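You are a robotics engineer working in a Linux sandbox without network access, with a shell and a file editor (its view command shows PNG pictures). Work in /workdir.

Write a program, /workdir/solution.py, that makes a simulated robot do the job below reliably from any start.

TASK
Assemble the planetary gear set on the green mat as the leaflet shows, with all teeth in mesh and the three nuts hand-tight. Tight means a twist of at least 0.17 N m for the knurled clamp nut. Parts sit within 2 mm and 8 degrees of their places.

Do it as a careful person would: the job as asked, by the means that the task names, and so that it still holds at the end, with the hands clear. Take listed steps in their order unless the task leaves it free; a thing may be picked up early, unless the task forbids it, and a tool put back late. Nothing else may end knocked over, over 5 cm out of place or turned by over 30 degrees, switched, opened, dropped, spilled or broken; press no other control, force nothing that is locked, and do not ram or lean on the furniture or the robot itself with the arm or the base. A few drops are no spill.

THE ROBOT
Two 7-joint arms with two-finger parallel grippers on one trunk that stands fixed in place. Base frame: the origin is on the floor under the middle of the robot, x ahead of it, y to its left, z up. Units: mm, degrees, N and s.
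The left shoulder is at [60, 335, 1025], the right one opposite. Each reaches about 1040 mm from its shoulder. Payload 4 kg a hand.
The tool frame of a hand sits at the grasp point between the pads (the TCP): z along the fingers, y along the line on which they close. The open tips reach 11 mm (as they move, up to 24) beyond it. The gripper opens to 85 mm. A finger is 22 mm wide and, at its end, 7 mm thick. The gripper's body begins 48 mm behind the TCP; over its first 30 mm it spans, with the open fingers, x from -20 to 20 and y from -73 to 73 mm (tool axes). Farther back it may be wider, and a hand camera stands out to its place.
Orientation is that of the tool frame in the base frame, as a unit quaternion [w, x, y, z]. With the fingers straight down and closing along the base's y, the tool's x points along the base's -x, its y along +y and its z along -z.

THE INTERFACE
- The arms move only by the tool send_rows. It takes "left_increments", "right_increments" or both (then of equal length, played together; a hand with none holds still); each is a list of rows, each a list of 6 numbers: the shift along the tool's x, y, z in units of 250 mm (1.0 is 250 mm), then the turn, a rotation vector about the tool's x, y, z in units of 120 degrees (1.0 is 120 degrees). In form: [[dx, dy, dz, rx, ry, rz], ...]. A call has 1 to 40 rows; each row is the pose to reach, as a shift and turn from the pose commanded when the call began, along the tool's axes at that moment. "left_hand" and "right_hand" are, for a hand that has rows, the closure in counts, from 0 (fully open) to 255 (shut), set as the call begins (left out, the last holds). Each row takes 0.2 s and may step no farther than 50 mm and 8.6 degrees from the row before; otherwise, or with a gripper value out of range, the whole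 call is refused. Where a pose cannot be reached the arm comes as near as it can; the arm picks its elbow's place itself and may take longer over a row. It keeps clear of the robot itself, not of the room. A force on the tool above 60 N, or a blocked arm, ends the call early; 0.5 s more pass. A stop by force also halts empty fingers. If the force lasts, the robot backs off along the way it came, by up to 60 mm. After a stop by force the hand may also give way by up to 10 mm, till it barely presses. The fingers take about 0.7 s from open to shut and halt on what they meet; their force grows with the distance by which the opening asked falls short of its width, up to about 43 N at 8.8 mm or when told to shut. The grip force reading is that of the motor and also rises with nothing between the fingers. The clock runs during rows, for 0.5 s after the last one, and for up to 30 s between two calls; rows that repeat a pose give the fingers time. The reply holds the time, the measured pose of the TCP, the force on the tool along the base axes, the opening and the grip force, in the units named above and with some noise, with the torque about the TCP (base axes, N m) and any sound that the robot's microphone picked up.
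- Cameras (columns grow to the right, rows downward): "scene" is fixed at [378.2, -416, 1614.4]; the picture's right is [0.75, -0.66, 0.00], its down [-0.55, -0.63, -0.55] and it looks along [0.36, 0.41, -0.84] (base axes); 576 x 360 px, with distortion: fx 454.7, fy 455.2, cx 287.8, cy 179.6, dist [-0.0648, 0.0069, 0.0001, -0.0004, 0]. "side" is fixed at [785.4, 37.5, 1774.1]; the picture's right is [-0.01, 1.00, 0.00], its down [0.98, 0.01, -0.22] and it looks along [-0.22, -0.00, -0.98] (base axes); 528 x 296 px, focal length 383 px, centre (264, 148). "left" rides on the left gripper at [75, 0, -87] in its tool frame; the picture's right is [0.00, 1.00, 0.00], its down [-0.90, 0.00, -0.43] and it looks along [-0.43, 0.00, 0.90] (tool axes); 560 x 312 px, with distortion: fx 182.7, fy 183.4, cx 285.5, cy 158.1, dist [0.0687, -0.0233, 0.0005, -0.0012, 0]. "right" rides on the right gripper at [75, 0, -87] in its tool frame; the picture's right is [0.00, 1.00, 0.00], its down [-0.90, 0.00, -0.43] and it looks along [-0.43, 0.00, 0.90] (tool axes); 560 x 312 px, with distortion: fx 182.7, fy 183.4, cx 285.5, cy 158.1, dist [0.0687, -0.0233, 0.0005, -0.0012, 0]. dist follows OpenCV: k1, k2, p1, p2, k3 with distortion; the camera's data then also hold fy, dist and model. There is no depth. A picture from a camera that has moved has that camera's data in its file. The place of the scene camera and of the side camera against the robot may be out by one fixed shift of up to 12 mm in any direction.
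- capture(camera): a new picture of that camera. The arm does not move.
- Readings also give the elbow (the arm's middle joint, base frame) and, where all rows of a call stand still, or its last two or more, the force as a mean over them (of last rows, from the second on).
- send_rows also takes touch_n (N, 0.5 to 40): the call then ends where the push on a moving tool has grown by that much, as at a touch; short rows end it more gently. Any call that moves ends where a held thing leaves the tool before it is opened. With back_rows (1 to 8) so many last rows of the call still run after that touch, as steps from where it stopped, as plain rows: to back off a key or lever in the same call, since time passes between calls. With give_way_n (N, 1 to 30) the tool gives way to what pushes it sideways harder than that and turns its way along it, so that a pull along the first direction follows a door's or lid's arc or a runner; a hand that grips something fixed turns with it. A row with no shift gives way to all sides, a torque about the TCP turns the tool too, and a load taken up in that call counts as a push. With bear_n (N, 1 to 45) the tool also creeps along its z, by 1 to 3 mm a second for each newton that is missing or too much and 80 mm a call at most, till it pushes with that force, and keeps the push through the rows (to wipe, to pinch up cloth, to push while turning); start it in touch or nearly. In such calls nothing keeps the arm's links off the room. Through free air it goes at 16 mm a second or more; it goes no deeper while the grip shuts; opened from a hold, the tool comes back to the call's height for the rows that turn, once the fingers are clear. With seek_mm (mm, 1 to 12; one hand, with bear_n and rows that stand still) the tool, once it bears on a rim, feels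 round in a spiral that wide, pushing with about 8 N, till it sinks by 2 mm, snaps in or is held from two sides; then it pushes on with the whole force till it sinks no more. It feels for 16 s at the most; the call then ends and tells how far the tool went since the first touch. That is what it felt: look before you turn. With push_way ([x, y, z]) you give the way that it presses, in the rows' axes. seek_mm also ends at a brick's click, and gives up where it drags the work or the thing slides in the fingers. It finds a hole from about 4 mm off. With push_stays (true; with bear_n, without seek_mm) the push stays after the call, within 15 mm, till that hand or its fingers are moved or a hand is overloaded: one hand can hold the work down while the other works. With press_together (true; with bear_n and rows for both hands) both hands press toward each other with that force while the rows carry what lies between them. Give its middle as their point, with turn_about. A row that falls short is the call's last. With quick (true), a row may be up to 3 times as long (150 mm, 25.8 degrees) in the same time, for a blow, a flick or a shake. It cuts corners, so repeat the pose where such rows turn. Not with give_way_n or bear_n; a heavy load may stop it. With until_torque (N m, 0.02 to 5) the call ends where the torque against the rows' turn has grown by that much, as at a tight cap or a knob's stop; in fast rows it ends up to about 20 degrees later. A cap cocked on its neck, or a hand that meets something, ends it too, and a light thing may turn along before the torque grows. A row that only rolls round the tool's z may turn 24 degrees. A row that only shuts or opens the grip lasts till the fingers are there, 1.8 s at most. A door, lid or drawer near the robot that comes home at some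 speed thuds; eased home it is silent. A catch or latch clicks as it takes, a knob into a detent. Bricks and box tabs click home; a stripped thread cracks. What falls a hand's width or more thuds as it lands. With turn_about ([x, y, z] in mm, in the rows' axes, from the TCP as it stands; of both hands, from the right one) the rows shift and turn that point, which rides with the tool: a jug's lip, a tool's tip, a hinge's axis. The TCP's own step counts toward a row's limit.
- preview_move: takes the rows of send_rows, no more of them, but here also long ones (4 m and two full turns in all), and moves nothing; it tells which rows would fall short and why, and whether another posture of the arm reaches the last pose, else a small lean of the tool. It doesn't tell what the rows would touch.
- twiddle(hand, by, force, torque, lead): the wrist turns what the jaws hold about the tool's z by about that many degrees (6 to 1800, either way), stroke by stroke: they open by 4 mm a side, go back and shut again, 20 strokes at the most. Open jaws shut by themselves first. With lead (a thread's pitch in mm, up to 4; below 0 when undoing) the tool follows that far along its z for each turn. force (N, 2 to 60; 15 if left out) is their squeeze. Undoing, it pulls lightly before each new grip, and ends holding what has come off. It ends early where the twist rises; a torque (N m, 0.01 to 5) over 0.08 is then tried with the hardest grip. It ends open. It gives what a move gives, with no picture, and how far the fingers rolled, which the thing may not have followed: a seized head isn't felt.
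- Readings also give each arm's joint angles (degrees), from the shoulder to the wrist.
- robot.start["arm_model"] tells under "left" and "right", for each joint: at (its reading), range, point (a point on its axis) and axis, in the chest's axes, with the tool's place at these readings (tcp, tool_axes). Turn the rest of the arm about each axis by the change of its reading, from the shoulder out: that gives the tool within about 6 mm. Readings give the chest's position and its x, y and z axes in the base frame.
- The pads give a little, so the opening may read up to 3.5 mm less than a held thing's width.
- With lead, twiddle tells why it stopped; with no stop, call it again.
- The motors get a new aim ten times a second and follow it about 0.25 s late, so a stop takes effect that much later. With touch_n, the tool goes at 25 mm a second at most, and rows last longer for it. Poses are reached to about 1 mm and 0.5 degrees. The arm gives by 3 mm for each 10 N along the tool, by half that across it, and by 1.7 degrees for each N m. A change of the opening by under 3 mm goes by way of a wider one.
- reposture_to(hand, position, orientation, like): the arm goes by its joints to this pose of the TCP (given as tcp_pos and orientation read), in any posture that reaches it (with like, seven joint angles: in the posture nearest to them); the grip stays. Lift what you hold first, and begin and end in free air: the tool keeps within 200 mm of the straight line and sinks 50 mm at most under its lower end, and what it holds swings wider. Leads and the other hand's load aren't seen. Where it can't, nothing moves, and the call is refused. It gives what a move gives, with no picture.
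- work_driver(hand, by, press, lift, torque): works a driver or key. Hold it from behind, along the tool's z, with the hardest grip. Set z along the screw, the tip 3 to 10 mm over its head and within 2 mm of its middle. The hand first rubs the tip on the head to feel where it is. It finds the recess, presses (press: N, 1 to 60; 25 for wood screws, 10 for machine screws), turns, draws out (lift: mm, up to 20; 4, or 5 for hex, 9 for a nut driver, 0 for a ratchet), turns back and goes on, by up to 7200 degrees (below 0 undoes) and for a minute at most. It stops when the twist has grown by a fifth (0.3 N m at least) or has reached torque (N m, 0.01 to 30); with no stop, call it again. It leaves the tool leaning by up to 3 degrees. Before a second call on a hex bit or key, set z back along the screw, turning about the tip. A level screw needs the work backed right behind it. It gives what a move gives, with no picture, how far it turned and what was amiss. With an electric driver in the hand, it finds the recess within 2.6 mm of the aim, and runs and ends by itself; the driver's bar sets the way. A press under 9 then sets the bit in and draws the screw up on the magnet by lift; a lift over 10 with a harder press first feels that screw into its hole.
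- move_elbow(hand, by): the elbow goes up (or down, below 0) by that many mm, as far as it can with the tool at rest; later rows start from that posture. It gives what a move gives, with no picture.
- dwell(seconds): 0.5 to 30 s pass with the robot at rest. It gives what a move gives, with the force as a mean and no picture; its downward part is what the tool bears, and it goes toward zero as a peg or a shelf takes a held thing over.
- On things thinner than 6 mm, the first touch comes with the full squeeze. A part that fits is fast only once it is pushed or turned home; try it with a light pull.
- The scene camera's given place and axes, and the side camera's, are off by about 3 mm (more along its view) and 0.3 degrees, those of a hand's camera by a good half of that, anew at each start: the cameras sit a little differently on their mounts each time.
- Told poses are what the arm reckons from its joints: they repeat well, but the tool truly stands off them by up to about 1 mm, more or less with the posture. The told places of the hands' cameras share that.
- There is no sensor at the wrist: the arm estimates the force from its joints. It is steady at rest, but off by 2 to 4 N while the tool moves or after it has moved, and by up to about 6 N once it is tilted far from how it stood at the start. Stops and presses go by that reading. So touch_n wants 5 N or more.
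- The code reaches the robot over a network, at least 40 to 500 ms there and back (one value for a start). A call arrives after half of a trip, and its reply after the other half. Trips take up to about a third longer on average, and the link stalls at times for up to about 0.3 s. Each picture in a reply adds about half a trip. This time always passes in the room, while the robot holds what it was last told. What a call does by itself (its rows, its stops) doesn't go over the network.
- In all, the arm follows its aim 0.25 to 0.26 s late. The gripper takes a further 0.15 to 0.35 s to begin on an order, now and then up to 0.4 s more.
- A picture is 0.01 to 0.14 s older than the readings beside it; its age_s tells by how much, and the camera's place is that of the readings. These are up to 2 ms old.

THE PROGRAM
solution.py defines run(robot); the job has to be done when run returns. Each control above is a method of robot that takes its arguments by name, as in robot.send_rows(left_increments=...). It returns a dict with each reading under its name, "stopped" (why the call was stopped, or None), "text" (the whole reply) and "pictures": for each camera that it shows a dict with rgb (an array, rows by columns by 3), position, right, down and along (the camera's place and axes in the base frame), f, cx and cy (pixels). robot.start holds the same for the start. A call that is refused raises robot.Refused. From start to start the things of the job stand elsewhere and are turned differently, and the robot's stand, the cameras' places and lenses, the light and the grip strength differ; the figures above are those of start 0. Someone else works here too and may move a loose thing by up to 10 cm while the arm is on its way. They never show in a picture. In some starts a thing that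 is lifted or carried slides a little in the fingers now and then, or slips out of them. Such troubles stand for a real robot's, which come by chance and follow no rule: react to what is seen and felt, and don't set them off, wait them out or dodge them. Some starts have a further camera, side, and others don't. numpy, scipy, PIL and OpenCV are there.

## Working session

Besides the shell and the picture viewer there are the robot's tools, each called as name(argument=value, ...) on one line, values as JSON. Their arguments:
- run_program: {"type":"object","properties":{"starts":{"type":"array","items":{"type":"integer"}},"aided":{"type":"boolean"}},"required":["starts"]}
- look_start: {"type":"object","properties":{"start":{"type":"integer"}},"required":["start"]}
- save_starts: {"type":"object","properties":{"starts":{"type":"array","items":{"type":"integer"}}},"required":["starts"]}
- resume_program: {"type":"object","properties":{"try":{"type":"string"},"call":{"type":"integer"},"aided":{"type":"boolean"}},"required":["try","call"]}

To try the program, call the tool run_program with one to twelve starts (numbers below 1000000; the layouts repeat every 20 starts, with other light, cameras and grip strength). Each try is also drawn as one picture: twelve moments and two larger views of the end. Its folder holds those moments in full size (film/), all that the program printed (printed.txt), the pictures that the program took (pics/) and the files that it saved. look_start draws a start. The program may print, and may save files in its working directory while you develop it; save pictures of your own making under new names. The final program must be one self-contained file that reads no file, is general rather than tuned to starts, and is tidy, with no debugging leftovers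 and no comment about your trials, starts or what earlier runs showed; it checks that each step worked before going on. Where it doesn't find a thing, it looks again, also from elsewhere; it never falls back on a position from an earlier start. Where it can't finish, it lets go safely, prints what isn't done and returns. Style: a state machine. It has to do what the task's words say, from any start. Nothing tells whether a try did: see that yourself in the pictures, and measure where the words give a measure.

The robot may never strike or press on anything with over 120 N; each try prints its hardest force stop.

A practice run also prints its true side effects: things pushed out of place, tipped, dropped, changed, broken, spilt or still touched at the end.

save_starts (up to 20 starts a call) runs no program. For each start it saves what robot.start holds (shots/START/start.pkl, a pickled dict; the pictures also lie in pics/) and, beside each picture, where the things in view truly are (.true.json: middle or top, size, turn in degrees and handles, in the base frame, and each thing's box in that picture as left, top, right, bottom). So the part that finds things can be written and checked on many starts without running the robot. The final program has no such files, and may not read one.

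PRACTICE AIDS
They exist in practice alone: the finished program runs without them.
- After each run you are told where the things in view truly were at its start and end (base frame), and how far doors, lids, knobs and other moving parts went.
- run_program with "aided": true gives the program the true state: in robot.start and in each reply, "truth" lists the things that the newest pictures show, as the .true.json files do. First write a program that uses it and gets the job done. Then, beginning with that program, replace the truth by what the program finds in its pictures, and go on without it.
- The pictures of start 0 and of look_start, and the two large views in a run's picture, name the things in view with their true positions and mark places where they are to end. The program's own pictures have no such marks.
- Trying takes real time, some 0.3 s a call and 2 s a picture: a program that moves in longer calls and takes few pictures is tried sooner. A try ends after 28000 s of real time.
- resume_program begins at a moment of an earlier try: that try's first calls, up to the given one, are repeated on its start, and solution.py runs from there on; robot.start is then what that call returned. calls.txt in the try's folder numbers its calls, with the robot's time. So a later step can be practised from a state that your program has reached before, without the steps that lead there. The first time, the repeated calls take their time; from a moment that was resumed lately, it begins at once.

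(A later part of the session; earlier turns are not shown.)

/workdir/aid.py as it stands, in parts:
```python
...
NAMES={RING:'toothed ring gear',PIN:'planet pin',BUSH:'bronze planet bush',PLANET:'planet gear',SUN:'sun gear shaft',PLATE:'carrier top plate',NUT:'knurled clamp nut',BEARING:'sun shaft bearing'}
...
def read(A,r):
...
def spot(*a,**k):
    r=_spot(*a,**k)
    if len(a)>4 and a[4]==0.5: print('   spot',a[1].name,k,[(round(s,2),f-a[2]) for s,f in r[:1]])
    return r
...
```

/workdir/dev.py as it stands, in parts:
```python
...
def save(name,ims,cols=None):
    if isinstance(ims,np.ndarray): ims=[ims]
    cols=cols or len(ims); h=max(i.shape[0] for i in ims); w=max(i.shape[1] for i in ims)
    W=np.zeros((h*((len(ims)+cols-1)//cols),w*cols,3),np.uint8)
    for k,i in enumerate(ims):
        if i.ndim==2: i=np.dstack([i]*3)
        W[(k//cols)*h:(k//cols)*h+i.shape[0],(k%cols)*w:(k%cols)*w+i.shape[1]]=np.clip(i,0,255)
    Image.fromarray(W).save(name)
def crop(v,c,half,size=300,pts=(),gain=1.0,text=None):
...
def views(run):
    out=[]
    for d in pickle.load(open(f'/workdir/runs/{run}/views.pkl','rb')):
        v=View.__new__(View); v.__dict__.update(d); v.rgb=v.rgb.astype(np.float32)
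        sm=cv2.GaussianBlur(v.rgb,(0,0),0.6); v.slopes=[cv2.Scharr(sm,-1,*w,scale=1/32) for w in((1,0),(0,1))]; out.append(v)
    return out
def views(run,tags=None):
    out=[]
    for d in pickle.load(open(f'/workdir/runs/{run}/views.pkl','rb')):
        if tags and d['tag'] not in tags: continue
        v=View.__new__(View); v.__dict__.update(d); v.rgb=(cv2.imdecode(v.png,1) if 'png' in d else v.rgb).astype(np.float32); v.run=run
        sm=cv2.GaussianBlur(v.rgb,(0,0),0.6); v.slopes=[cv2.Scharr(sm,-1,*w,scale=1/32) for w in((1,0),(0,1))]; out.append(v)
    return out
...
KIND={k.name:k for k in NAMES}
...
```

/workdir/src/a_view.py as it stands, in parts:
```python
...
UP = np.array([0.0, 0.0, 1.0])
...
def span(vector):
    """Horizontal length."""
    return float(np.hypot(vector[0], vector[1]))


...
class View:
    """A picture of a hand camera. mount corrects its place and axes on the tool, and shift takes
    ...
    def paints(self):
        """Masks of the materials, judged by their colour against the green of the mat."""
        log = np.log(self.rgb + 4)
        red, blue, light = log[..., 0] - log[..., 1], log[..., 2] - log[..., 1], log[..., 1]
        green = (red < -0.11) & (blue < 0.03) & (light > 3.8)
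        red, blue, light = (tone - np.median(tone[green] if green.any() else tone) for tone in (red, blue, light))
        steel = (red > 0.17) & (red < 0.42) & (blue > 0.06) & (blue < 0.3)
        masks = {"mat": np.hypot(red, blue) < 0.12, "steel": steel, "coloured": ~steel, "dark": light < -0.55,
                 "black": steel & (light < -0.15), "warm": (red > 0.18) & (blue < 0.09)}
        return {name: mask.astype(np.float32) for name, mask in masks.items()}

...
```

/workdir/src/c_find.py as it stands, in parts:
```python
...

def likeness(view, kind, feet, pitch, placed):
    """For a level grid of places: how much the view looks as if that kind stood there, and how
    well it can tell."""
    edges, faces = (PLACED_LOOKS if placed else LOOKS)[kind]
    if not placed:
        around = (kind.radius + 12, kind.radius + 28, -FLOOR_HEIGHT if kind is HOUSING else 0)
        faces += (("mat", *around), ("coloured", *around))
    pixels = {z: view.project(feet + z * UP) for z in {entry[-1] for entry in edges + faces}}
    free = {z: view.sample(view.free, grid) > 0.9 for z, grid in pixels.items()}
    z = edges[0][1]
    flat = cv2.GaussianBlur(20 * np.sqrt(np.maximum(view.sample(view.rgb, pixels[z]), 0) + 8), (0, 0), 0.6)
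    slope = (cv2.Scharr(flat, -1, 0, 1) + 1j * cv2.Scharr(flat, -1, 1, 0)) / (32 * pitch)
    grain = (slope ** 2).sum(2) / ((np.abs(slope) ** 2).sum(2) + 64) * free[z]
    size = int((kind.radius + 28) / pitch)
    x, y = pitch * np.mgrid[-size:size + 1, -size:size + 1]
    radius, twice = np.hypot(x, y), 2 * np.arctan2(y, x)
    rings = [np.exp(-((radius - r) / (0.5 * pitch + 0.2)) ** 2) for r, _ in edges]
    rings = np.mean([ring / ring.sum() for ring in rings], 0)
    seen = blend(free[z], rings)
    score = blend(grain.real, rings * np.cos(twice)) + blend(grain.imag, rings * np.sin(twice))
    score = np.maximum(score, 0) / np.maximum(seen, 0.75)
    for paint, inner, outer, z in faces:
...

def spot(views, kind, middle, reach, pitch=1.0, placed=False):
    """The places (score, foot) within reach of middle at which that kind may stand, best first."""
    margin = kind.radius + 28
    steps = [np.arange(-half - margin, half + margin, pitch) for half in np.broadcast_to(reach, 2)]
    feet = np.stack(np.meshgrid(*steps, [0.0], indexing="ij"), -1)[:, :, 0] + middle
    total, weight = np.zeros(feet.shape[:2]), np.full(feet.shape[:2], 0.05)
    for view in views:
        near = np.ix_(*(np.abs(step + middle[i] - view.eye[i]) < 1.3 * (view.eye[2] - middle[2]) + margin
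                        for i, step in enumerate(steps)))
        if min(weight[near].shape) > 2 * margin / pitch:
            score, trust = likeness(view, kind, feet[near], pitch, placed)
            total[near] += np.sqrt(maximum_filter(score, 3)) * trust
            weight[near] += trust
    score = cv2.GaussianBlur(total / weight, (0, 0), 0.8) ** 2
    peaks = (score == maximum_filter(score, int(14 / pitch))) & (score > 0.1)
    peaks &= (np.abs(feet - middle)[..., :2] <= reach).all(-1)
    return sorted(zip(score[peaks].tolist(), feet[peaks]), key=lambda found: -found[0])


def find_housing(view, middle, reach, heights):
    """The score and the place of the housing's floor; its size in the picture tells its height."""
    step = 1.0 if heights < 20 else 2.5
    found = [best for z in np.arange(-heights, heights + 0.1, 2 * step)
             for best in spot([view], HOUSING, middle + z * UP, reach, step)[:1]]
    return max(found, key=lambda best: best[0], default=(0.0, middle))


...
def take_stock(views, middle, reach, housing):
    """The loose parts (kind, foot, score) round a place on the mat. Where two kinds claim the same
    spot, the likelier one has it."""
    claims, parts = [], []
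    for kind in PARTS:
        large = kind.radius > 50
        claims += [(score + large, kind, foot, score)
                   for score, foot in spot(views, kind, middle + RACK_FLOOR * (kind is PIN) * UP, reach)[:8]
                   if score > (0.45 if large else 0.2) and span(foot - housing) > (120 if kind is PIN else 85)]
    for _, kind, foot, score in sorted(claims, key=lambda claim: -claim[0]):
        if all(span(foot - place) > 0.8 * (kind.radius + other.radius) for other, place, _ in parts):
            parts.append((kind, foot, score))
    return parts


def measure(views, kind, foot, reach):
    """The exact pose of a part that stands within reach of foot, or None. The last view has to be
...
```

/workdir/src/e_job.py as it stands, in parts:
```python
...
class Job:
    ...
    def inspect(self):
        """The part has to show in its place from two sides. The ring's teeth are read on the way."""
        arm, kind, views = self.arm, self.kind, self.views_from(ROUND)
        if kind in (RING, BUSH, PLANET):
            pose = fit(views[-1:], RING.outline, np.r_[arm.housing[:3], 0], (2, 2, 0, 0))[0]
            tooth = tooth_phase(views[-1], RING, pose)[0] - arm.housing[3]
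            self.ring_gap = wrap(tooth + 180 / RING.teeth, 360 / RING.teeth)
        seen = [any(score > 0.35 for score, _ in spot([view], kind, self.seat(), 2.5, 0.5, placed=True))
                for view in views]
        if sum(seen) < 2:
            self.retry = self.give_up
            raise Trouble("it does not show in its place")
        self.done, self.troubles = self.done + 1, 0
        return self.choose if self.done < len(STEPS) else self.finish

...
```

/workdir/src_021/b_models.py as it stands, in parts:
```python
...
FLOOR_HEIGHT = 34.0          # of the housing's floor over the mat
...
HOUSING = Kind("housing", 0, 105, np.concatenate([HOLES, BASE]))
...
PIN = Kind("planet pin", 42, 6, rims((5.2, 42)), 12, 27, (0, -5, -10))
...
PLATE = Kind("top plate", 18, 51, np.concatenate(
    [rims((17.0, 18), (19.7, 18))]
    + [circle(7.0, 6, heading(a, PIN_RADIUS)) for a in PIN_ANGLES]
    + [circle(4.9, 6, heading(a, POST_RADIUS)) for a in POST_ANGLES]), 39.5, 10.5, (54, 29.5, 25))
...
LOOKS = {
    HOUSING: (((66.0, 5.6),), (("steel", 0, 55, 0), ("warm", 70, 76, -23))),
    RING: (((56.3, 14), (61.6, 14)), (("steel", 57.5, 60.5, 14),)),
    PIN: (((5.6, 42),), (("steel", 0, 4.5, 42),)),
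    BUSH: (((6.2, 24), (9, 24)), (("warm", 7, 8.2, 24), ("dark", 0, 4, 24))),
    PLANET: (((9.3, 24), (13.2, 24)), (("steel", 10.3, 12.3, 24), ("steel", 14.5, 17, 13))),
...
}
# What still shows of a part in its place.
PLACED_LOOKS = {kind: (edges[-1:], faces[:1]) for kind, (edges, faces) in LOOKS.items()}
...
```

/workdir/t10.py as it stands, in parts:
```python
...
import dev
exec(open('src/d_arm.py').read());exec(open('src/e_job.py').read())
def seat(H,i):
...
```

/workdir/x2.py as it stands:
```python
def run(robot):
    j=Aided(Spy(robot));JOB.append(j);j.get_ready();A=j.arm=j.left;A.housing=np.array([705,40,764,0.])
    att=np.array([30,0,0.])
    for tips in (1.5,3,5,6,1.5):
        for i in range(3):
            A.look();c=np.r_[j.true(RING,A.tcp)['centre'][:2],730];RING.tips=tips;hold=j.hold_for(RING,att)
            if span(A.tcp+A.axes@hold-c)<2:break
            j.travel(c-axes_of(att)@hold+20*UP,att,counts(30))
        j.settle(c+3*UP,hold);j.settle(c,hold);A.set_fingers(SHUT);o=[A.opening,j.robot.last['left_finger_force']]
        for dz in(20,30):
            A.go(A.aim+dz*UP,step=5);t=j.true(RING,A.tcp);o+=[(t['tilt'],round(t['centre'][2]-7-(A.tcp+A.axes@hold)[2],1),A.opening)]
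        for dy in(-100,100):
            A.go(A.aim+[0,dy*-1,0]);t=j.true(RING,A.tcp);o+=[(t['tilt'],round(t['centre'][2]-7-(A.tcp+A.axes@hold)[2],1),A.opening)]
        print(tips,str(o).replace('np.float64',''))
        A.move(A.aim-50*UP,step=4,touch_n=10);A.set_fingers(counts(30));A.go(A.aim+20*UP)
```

```bash
cd /workdir; for s in 10 11; do echo == $s; grep "DROP\|LANDED\|STOCK\|^[a-z ]*:\|spot" runs/022_start$s/printed.txt | cut -c1-200 | sed 's/\.0//g' | awk '/spot/{printf "%s ", $(NF-3) $(NF-2) $(NF-1) $NF; next}1' | sed 's/array//g;s/np.float64//g' | cut -c1-330; done
```

```text
== 10
STOCK [('bush', 582, -118, 0.87, ''), ('bush', 592, -210, 0.86, ''), ('planet gear', 778, -153, 0.8, ''), ('bush', 676, -323, 0.79, ''), ('planet gear', 692, -241, 0.75, ''), ('planet gear', 672, -153
STOCK [('top plate', 766, 205, 0.86, ''), ('ring gear', 619, 225, 0.82, ''), ('clamp nut', 717, 360, 0.8, ''), ('clamp nut', 746, 303, 0.8, ''), ('clamp nut', 570, 341, 0.78, ''), ('sun shaft', 640, 3
[(0.81,([0.,0.,0.]))] [(0.81,([0.,0.,0.]))] 0.,0.]))] -1.,0.]))] ,-0.5,0.]))] -1.,0.]))] 0.,0.]))] 0.,0.]))] DROP planet pin low True u 0.20 at [663.9 -67.5 807.6]
LANDED [([676, -63, 736], 90, -112), ([695, -95, 755], 0, -13), ([745, -95, 755], 0, 85)]
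0.,0.]))] 0.,0.]))] DROP bush low False u 0.40 at [644.8 -53.9 826. ]
LANDED [([593, -211, 742], 0, -97), ([677, -323, 742], 0, 105), ([688, -52, 739], 90, -85)]
[(0.85,([0.,0.,0.]))] 0.,0.]))] DROP planet gear low True u 0.84 at [744.2   9.2 824. ]
LANDED [([673, -154, 742], 0, 59), ([692, -242, 742], 0, 36), ([744, 30, 786], 41, 135)]
,-0.5,0.]))] [(0.32,([0.,0.,0.]))] clamp nut: it is no longer where it was seen
[(0.42,([1.,0.,0.]))] 0.,0.]))] DROP planet pin low True u 0.68 at [705.8  17.2 823.6]
LANDED [([674, -69, 736], 90, -107), ([695, -95, 755], 0, -13), ([693, 59, 770], 90, 15)]
,0.5,0.]))] [(0.92,([0.,0.,0.]))] DROP bush low True u 0.33 at [ 623.1 -117.7  789. ]
LANDED [([583, 139, 739], 90, -98), ([677, -323, 742], 0, 105), ([688, -52, 739], 90, -85)]
clampnut{}[] clamp nut: it is not where it was seen
([-0.5,-0.5,0.]))] [(0.79,([0.,0.,0.]))] DROP planet gear low False u 0.52 at [689.6 -80.2 824.7]
LANDED [([673, -154, 742], 0, 59), ([696, -62, 757], 15, 38), ([744, 30, 786], 41, 135)]
0.,0.]))] [(0.8,([0.,0.,0.]))] DROP bearing low True u 0.81 at [714.2 -12.1 823.4]
LANDED [([688, 36, 777], 30, -116)]
([-0.5,-0.5,0.]))] 0.,0.]))] DROP sun shaft low False u 0.12 at [647.6 352.1 825.4]
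LANDED [([648, 399, 743], 103, -43)]
clampnut{}[] clamp nut: it is not where it was seen
,-0.5,0.]))] ([-0.5,0.5,0.]))] DROP bush low True u 0.46 at [ 681.7 -170.5  789.6]
LANDED [([583, 139, 739], 90, -98), ([696, -129, 739], 90, 128), ([688, -52, 739], 90, -85)]
planetpin{}[] planet pin: it is not where it was seen
== 11
STOCK [('bush', 584, -182, 0.84, ''), ('bush', 553, -247, 0.83, ''), ('bush', 569, -67, 0.83, ''), ('planet gear', 753, -155, 0.82, ''), ('planet gear', 667, -175, 0.8, ''), ('planet gear', 710, -268,
STOCK [('top plate', 758, 198, 0.91, ''), ('ring gear', 619, 224, 0.79, ''), ('clamp nut', 727, 320, 0.74, ''), ('clamp nut', 698, 366, 0.72, ''), ('clamp nut', 776, 383, 0.71, ''), ('sun shaft', 576,
[(0.84,([0.,0.,0.]))] [(0.83,([0.,0.,0.]))] gear{'placed':True}[] 0.5,-0.5,0.]))] ([0.5,0.5,0.]))] ([1.,-1.,0.]))] ,-0.5,0.]))] ([-0.5,0.5,0.]))] DROP planet pin low False u 0.30 at [672.2 -55.4 825.2]
LANDED [([694, -59, 736], 90, -136), ([695, -95, 755], 0, -13), ([745, -95, 755], 0, 85)]
[(0.89,([0.,0.,0.]))] [(0.89,([0.,0.,0.]))] DROP bush low False u 0.16 at [ 609.  -145.7  825.1]
LANDED [([565, -229, 739], 90, -112), ([555, -246, 742], 0, 114), ([571, -67, 742], 0, -146)]
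,0.5,0.]))] 0.,0.]))] DROP planet gear low False u 0.16 at [ 751.  -123.7  824.9]
LANDED [([669, -175, 742], 0, 21), ([712, -268, 742], 0, -38), ([808, -195, 742], 0, 168)]
([-0.5,-0.5,0.]))] [(0.78,([0.,0.,0.]))] DROP clamp nut low False u 0.15 at [726.3 282.5 826.1]
LANDED [([698, 366, 743], 0, 16), ([728, 261, 743], 0, 17), ([776, 383, 743], 0, 22)]
0.,0.]))] 0.,0.]))] DROP planet pin low True u 0.32 at [725.8 -43.  822.9]
LANDED [([694, -59, 736], 90, -136), ([695, -95, 755], 0, -13), ([722, -61, 744], 115, -64)]
([-0.5,0.5,0.]))] [(0.9,([0.,0.,0.]))] DROP bush low False u 0.41 at [ 608.7 -115.7  824.9]
LANDED [([567, -228, 739], 90, -111), ([985, 375, 9], 90, -51), ([571, -67, 742], 0, -146)]
([-0.5,-0.5,0.]))] [(0.77,([0.,0.,0.]))] DROP clamp nut low True u 0.35 at [686.9 252.7 788.5]
LANDED [([684, 231, 743], 0, 10), ([728, 261, 743], 0, 17), ([776, 383, 743], 0, 22)]
0.,0.]))] [(0.82,([0.,0.,0.]))] DROP planet gear low True u 0.82 at [683.6  25.8 821.2]
LANDED [([727, 55, 784], 90, -158), ([712, -268, 742], 0, -38), ([808, -195, 742], 0, 168)]
,0.5,0.]))] [(0.76,([0.,0.,0.]))] DROP bearing low False u 0.15 at [ 822.7 -234.9  825.5]
LANDED [([832, -285, 736], 180, -155)]
,-0.5,0.]))] [(0.69,([0.,0.,0.]))] DROP sun shaft low False u 0.78 at [676.  115.5 825.2]
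LANDED [([593, 208, 743], 103, -65)]
,-0.5,0.]))] ,-0.5,0.]))] DROP clamp nut low False u 0.27 at [761.1 279.  826.6]
LANDED [([684, 231, 743], 0, 10), ([728, 261, 743], 0, 17), ([769, 285, 742], 90, -29)]
[(0.89,([0.,0.,0.]))] [(0.89,([0.,0.,0.]))] DROP bush low False u 0.44 at [621.4 -32.4 824.4]
LANDED [([567, -228, 739], 90, -111), ([985, 375, 9], 90, -51), ([639, -23, 752], 0, -132)]
planetpin{}[] planet pin: it is not where it was seen
```

```bash
cd /workdir && cat > t14.py <<'E'
from dev import *
ims=[]
for r in ('022_start10','022_start11'):
    for v in views(r,['sight','approach']):
        if v.kind in('planet pin','clamp nut'):
            k=KIND[v.kind]; s=spot([v],k,v.pose[:3],4,.5)
            ims.append(crop(v,v.pose[:3]+[0,0,k.height],30,150,text='%s %s %.2f'%(r[-2:],v.tag[:2],s[0][0] if s else 0)))
save('v/a.png',ims,10)
E
python3 t14.py
```

```text
(no output)
```

View /workdir/v/a.png

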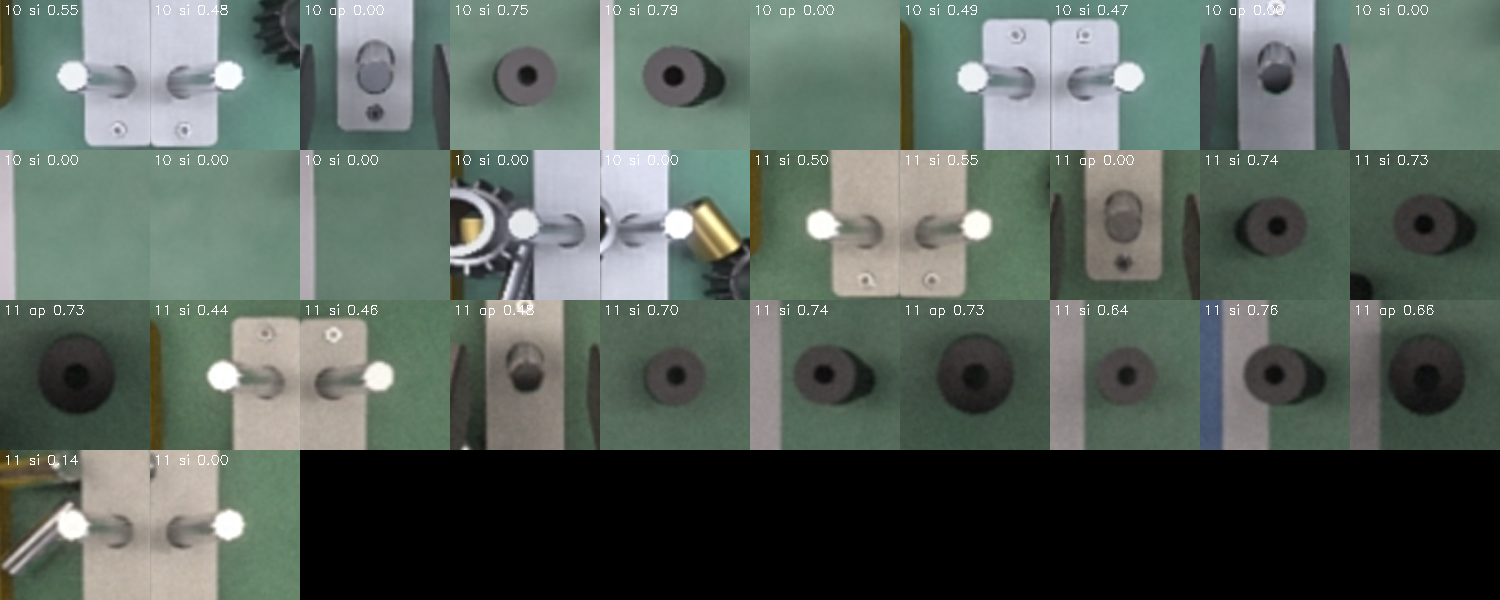

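```bash
cd /workdir && python3 - <<'E'
def sub(f,a,b,n=1):
    s=open(f).read(); assert s.count(a)>=1,(f,a); open(f,'w').write(s.replace(a,b) if n==0 else s.replace(a,b,n))
f='src/c_find.py'
sub(f,'def likeness(view, kind, feet, pitch, placed):','def likeness(view, kind, feet, pitch, looks):')
sub(f,'''    edges, faces = (PLACED_LOOKS if placed else LOOKS)[kind]
    if not placed:
        around = (kind.radius + 12, kind.radius + 28, -FLOOR_HEIGHT if kind is HOUSING else 0)
        faces += (("mat", *around), ("coloured", *around))
''','''    edges, faces = looks[kind]
''')
sub(f,'pitch=1.0, placed=False):','pitch=1.0, looks=LOOKS):')
sub(f,'feet[near], pitch, placed)','feet[near], pitch, looks)')
sub(f,'size = int((kind.radius + 28) / pitch)','size = int(margin_of(kind, looks) / pitch)')
sub(f,'margin = kind.radius + 28','margin = margin_of(kind, looks)')
sub(f,'def likeness','''def margin_of(kind, looks):
    return max([kind.radius + 4] + [outer for _, _, outer, _ in looks[kind][1]])


def likeness''')
sub(f,'middle + z * UP, reach, step)','middle + z * UP, reach, step, ON_MAT)')
sub(f,'(kind is PIN) * UP, reach)','(kind is PIN) * UP, reach, 1, ON_MAT)')
f='src/b_models.py'
s=open(f).read();i=s.index('# What still shows')
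s=s[:i]+'''# The same with the mat round it, and what still shows of a part in its place.
ON_MAT = {kind: (edges, faces + tuple((paint, max(kind.radius, 16) + 12, max(kind.radius, 16) + 28,
                                       -FLOOR_HEIGHT * (kind is HOUSING)) for paint in ("mat", "coloured")))
          for kind, (edges, faces) in LOOKS.items()}
IN_PLACE = {kind: (edges[-1:], faces[:1]) for kind, (edges, faces) in LOOKS.items()}
IN_PLACE[PLATE] = (((17, 18), (19.7, 18)), LOOKS[PLATE][1][:1])
'''
open(f,'w').write(s)
sub('src/e_job.py','2.5, 0.5, placed=True','2.5, 0.5, IN_PLACE')
sub('src/a_view.py','(blue < 0.3)\n','(blue < 0.3) | (self.rgb.min(2) > 225)\n')
sub('aid.py',"a[1].name,k,","a[1].name,len(a[0]),'placed'*(len(a)>5),")
E
cat > t14.py <<'E'
from dev import *
for r in ('022_start10','022_start11'):
    V=views(r,['sight','approach'])
    for i,v in enumerate(V):
        if v.tag=='sight' and i+1<len(V) and V[i+1].tag=='sight' and V[i+1].done==v.done and (V[i+1].pose==V[i].pose).all() and abs(V[i+1].n-v.n)<4:
            k=KIND[v.kind]; W=V[i:i+3] if i+2<len(V) and V[i+2].tag=='approach' else V[i:i+2]
            t=min([t for t in v.truth if t['name']==NAMES[k]],key=lambda t:span(np.array(t['centre'])-v.pose[:3]))
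            s=spot(W[:2],k,v.pose[:3],10,.5)
            p=measure(W,k,s[0][1],4) if s and len(W)==3 else None
            print(r[-2:],k.name,[round((spot([w],k,v.pose[:3],3,.5) or [[0]])[0][0],2) for w in W],[round(x[0],2) for x in s[:2]], None if p is None else (p[:2]-t['centre'][:2]).round(1))
E
python3 t14.py
cat > t13.py <<'E'
from dev import *
import collections,time
T=collections.defaultdict(list);F=collections.defaultdict(list)
for r in sorted(glob.glob('runs/02[1-9]_*')):
    V=views(r.split('/')[1],['scan']); n=6 if '021' in r else 9
    for i in range(0,2*n,n):
        W=V[i:i+n];sg=1 if W[0].side=='left' else -1;H=W[0].H[:3];mid=H+[10,25+195*sg,-34]
        tr={(t['name'],tuple(t['centre'])) for v in W for t in v.truth if t['tilt']<10 and span(np.array(t['centre'])-H)>80 and abs(t['centre'][1]-mid[1])<200}
        t0=time.time();P=take_stock(W,mid,(250,220),H);dt=time.time()-t0
        for k in NAMES:
            ts=[np.array(c) for n_,c in tr if n_==NAMES[k]]
            T[k.name]+=[round(100*max([s for kk,f,s in P if kk is k and span(f-t)<6],default=0)) for t in ts]
            F[k.name]+=[(round(100*s),int(f[0]),int(f[1]),r[6:8]) for kk,f,s in P if kk is k and all(span(f-t)>6 for t in ts)]
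for k in T: print(k,sorted(T[k])[:9],sorted(F[k])[::-1][:5])
print(dt)
E
python3 t13.py
```

```text
10 ring gear [0.78, 0.81, 0.67] [0.81] [-0.4 -0. ]
10 planet pin [0.75, 0.71, 0.61] [0.64] [-0.1 -0.3]
10 bush [0.84, 0.84, 0.86] [0.89] [-0.4  1.2]
10 planet gear [0.81, 0.82, 0.72] [0.85] [-0.1  0.6]
10 clamp nut [0.75, 0.79, 0] [0.8] None
10 planet pin [0.76, 0.73, 0.67] [0.65] [-0.2 -0.1]
10 bush [0.86, 0.85, 0.86] [0.9] [-0.6  1.6]
10 clamp nut [0, 0] [] None
10 planet gear [0.81, 0.82, 0.62] [0.85] [-0.2  0.8]
10 bearing [0.82, 0.82, 0.68] [0.84] [0.4 0.9]
10 sun shaft [0.69, 0.68, 0.67] [0.7] [-1.5  1. ]
10 clamp nut [0, 0] [] None
10 bush [0.27, 0.78, 0.79] [0.46] [-0.7  0.7]
10 planet pin [0.77, 0.71] [0.7, 0.11] None
11 ring gear [0.79, 0.79, 0.68] [0.84] [-0.1 -0.9]
11 planet pin [0.74, 0.78, 0.58] [0.76] [-1.2 -1. ]
11 bush [0.85, 0.85, 0.81] [0.89] [-1.6  0.2]
11 planet gear [0.84, 0.84, 0.65] [0.87] [-1.2  0.4]
11 clamp nut [0.74, 0.73, 0.73] [0.77] [-0.3 -0.5]
11 planet pin [0.77, 0.78, 0.7] [0.75] [-1.3 -0.9]
11 bush [0.89, 0.85, 0.8] [0.91] [-1.9 -0.1]
11 clamp nut [0.7, 0.74, 0.73] [0.75] [-0.2 -0.1]
11 planet gear [0.85, 0.84, 0.66] [0.89] [-1.9  0.2]
11 bearing [0.8, 0.8, 0.58] [0.84] [-0.3  0.6]
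11 sun shaft [0.87, 0.61, 0.47] [0.81] [-0.3 -0.6]
11 clamp nut [0.64, 0.76, 0.66] [0.73] [-1.  -0.5]
11 bush [0.85, 0.85, 0.81] [0.89] [-1.7  0.3]
11 planet pin [0.63, 0.75] [0.67, 0.16] None
ring gear [74, 74, 76, 77, 79, 82] []
planet pin [44, 45, 46, 49, 53, 57, 58, 59, 59] [(49, 848, 18, '21'), (46, 850, -70, '21'), (44, 856, -80, '21'), (40, 864, -71, '22'), (40, 849, -113, '22')]
bush [77, 78, 79, 80, 81, 82, 82, 83, 83] []
planet gear [68, 68, 75, 75, 75, 75, 75, 77, 77] []
sun shaft [59, 66, 68, 68, 72, 73] []
top plate [84, 86, 89, 90, 90, 91] [(45, 899, -59, '21')]
clamp nut [67, 68, 71, 71, 73, 73, 74, 75, 76] [(37, 858, -112, '21'), (24, 853, 175, '22')]
bearing [53, 58, 60, 61, 70, 73] []
25.12216830253601
```

```bash
cd /workdir && cat > dd.py <<'E'
from dev import *
def drops(run):
    V=views(run,['scan','survey','inspect','after']); last={}; out=[]; i=0; prevT=None
    key=lambda v:(v.side,)+tuple(np.round((v.tcp-v.H[:3])/1).astype(int))
    pool=[]
    cur=[]
    for v in V:
        if v.H is None: continue
        if v.tag=='after':
            ref=[w for w in pool if w.side==v.side and np.linalg.norm(w.tcp-v.tcp)<3]
            v.ref=ref[-1] if ref else None; cur.append(v)
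            if len(cur)==13: out.append(cur); pool+=cur; cur=[]
        else: pool.append(v)
    res=[]
    for W in out:
        k=KIND[W[0].kind]; refT={tuple(t['centre']) for v in W if v.ref for t in v.ref.truth if t['name']==NAMES[k]}
        T={tuple(t['centre']):t for v in W for t in v.truth if t['name']==NAMES[k]}
        t=max(T.values(),key=lambda t:min([np.linalg.norm(np.array(t['centre'])-c) for c in refT],default=0)) if T else None
        res.append((k,t,W))
    return res
E
cat > t15.py <<'E'
from dd import *
def change(new,old):
    a,b=(cv2.GaussianBlur(np.sqrt(v.rgb+8),(0,0),0.7) for v in (new,old))
    sh,_=cv2.phaseCorrelate(b.sum(2)*old.free,a.sum(2)*new.free)
    return a,b,sh
ims=[]
for r in ('022_start10',):
    for k,t,W in drops(r):
        c=np.array(t['centre'],float); W=sorted([v for v in W if v.ref],key=lambda v:span(v.eye-c))[:4]
        print(k.name,t['centre'],t['tilt'],[np.round(change(v,v.ref)[2],1).tolist() for v in W],[np.round((v.rgb.mean()/v.ref.rgb.mean()),3) for v in W])
        for v in W:
            ims.append(crop(v,c,30,130)); 
            d=View.__new__(View); d.__dict__.update(v.__dict__); d.rgb=128+200*(np.log(v.rgb+10)-np.log(v.ref.rgb+10)); ims.append(crop(d,c,30,130))
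save('v/a.png',ims,8)
E
python3 t15.py
```

```text
planet pin [676.0, -63.0, 736.0] 90 [[0.3, 0.6], [-0.2, 0.7], [-0.3, 0.5], [-0.2, 0.6]] [np.float32(0.956), np.float32(0.834), np.float32(0.996), np.float32(1.015)]
bush [688.0, -52.0, 739.0] 90 [[0.1, -0.5], [-0.5, -0.1], [0.3, -0.6], [-0.2, -0.2]] [np.float32(0.91), np.float32(1.058), np.float32(0.946), np.float32(1.048)]
planet gear [744.0, 30.0, 786.0] 41 [[-0.2, 0.2], [-0.5, 0.4], [0.3, -0.2], [-0.0, -0.5]] [np.float32(0.936), np.float32(1.009), np.float32(1.043), np.float32(1.02)]
planet pin [693.0, 59.0, 770.0] 90 [[-0.2, -0.4], [0.4, -0.5], [-0.0, 0.1], [-0.1, -0.6]] [np.float32(1.141), np.float32(1.042), np.float32(0.967), np.float32(1.171)]
bush [583.0, 139.0, 739.0] 90 [[0.0, 0.8], [0.2, 0.5], [-0.0, 0.7], [-0.3, 0.8]] [np.float32(0.964), np.float32(0.868), np.float32(0.981), np.float32(0.865)]
planet gear [696.0, -62.0, 757.0] 15 [[-0.0, 0.5], [-0.0, -0.3], [-0.3, -0.3], [0.3, -0.0]] [np.float32(0.993), np.float32(1.07), np.float32(1.03), np.float32(0.919)]
bearing [688.0, 36.0, 777.0] 30 [[0.1, -0.1], [-0.3, -0.1], [-0.3, -0.1], [-0.2, 0.0]] [np.float32(0.996), np.float32(0.979), np.float32(1.014), np.float32(0.962)]
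sun shaft [648.0, 399.0, 743.0] 103 [[-0.1, -0.2], [-0.4, -0.4], [-0.4, -0.0], [-0.3, 0.4]] [np.float32(0.864), np.float32(0.985), np.float32(1.112), np.float32(0.953)]
bush [696.0, -129.0, 739.0] 90 [[-0.1, -0.1], [0.3, 0.2], [0.1, 0.3], [0.4, 0.2]] [np.float32(0.94), np.float32(1.011), np.float32(0.964), np.float32(0.943)]
```

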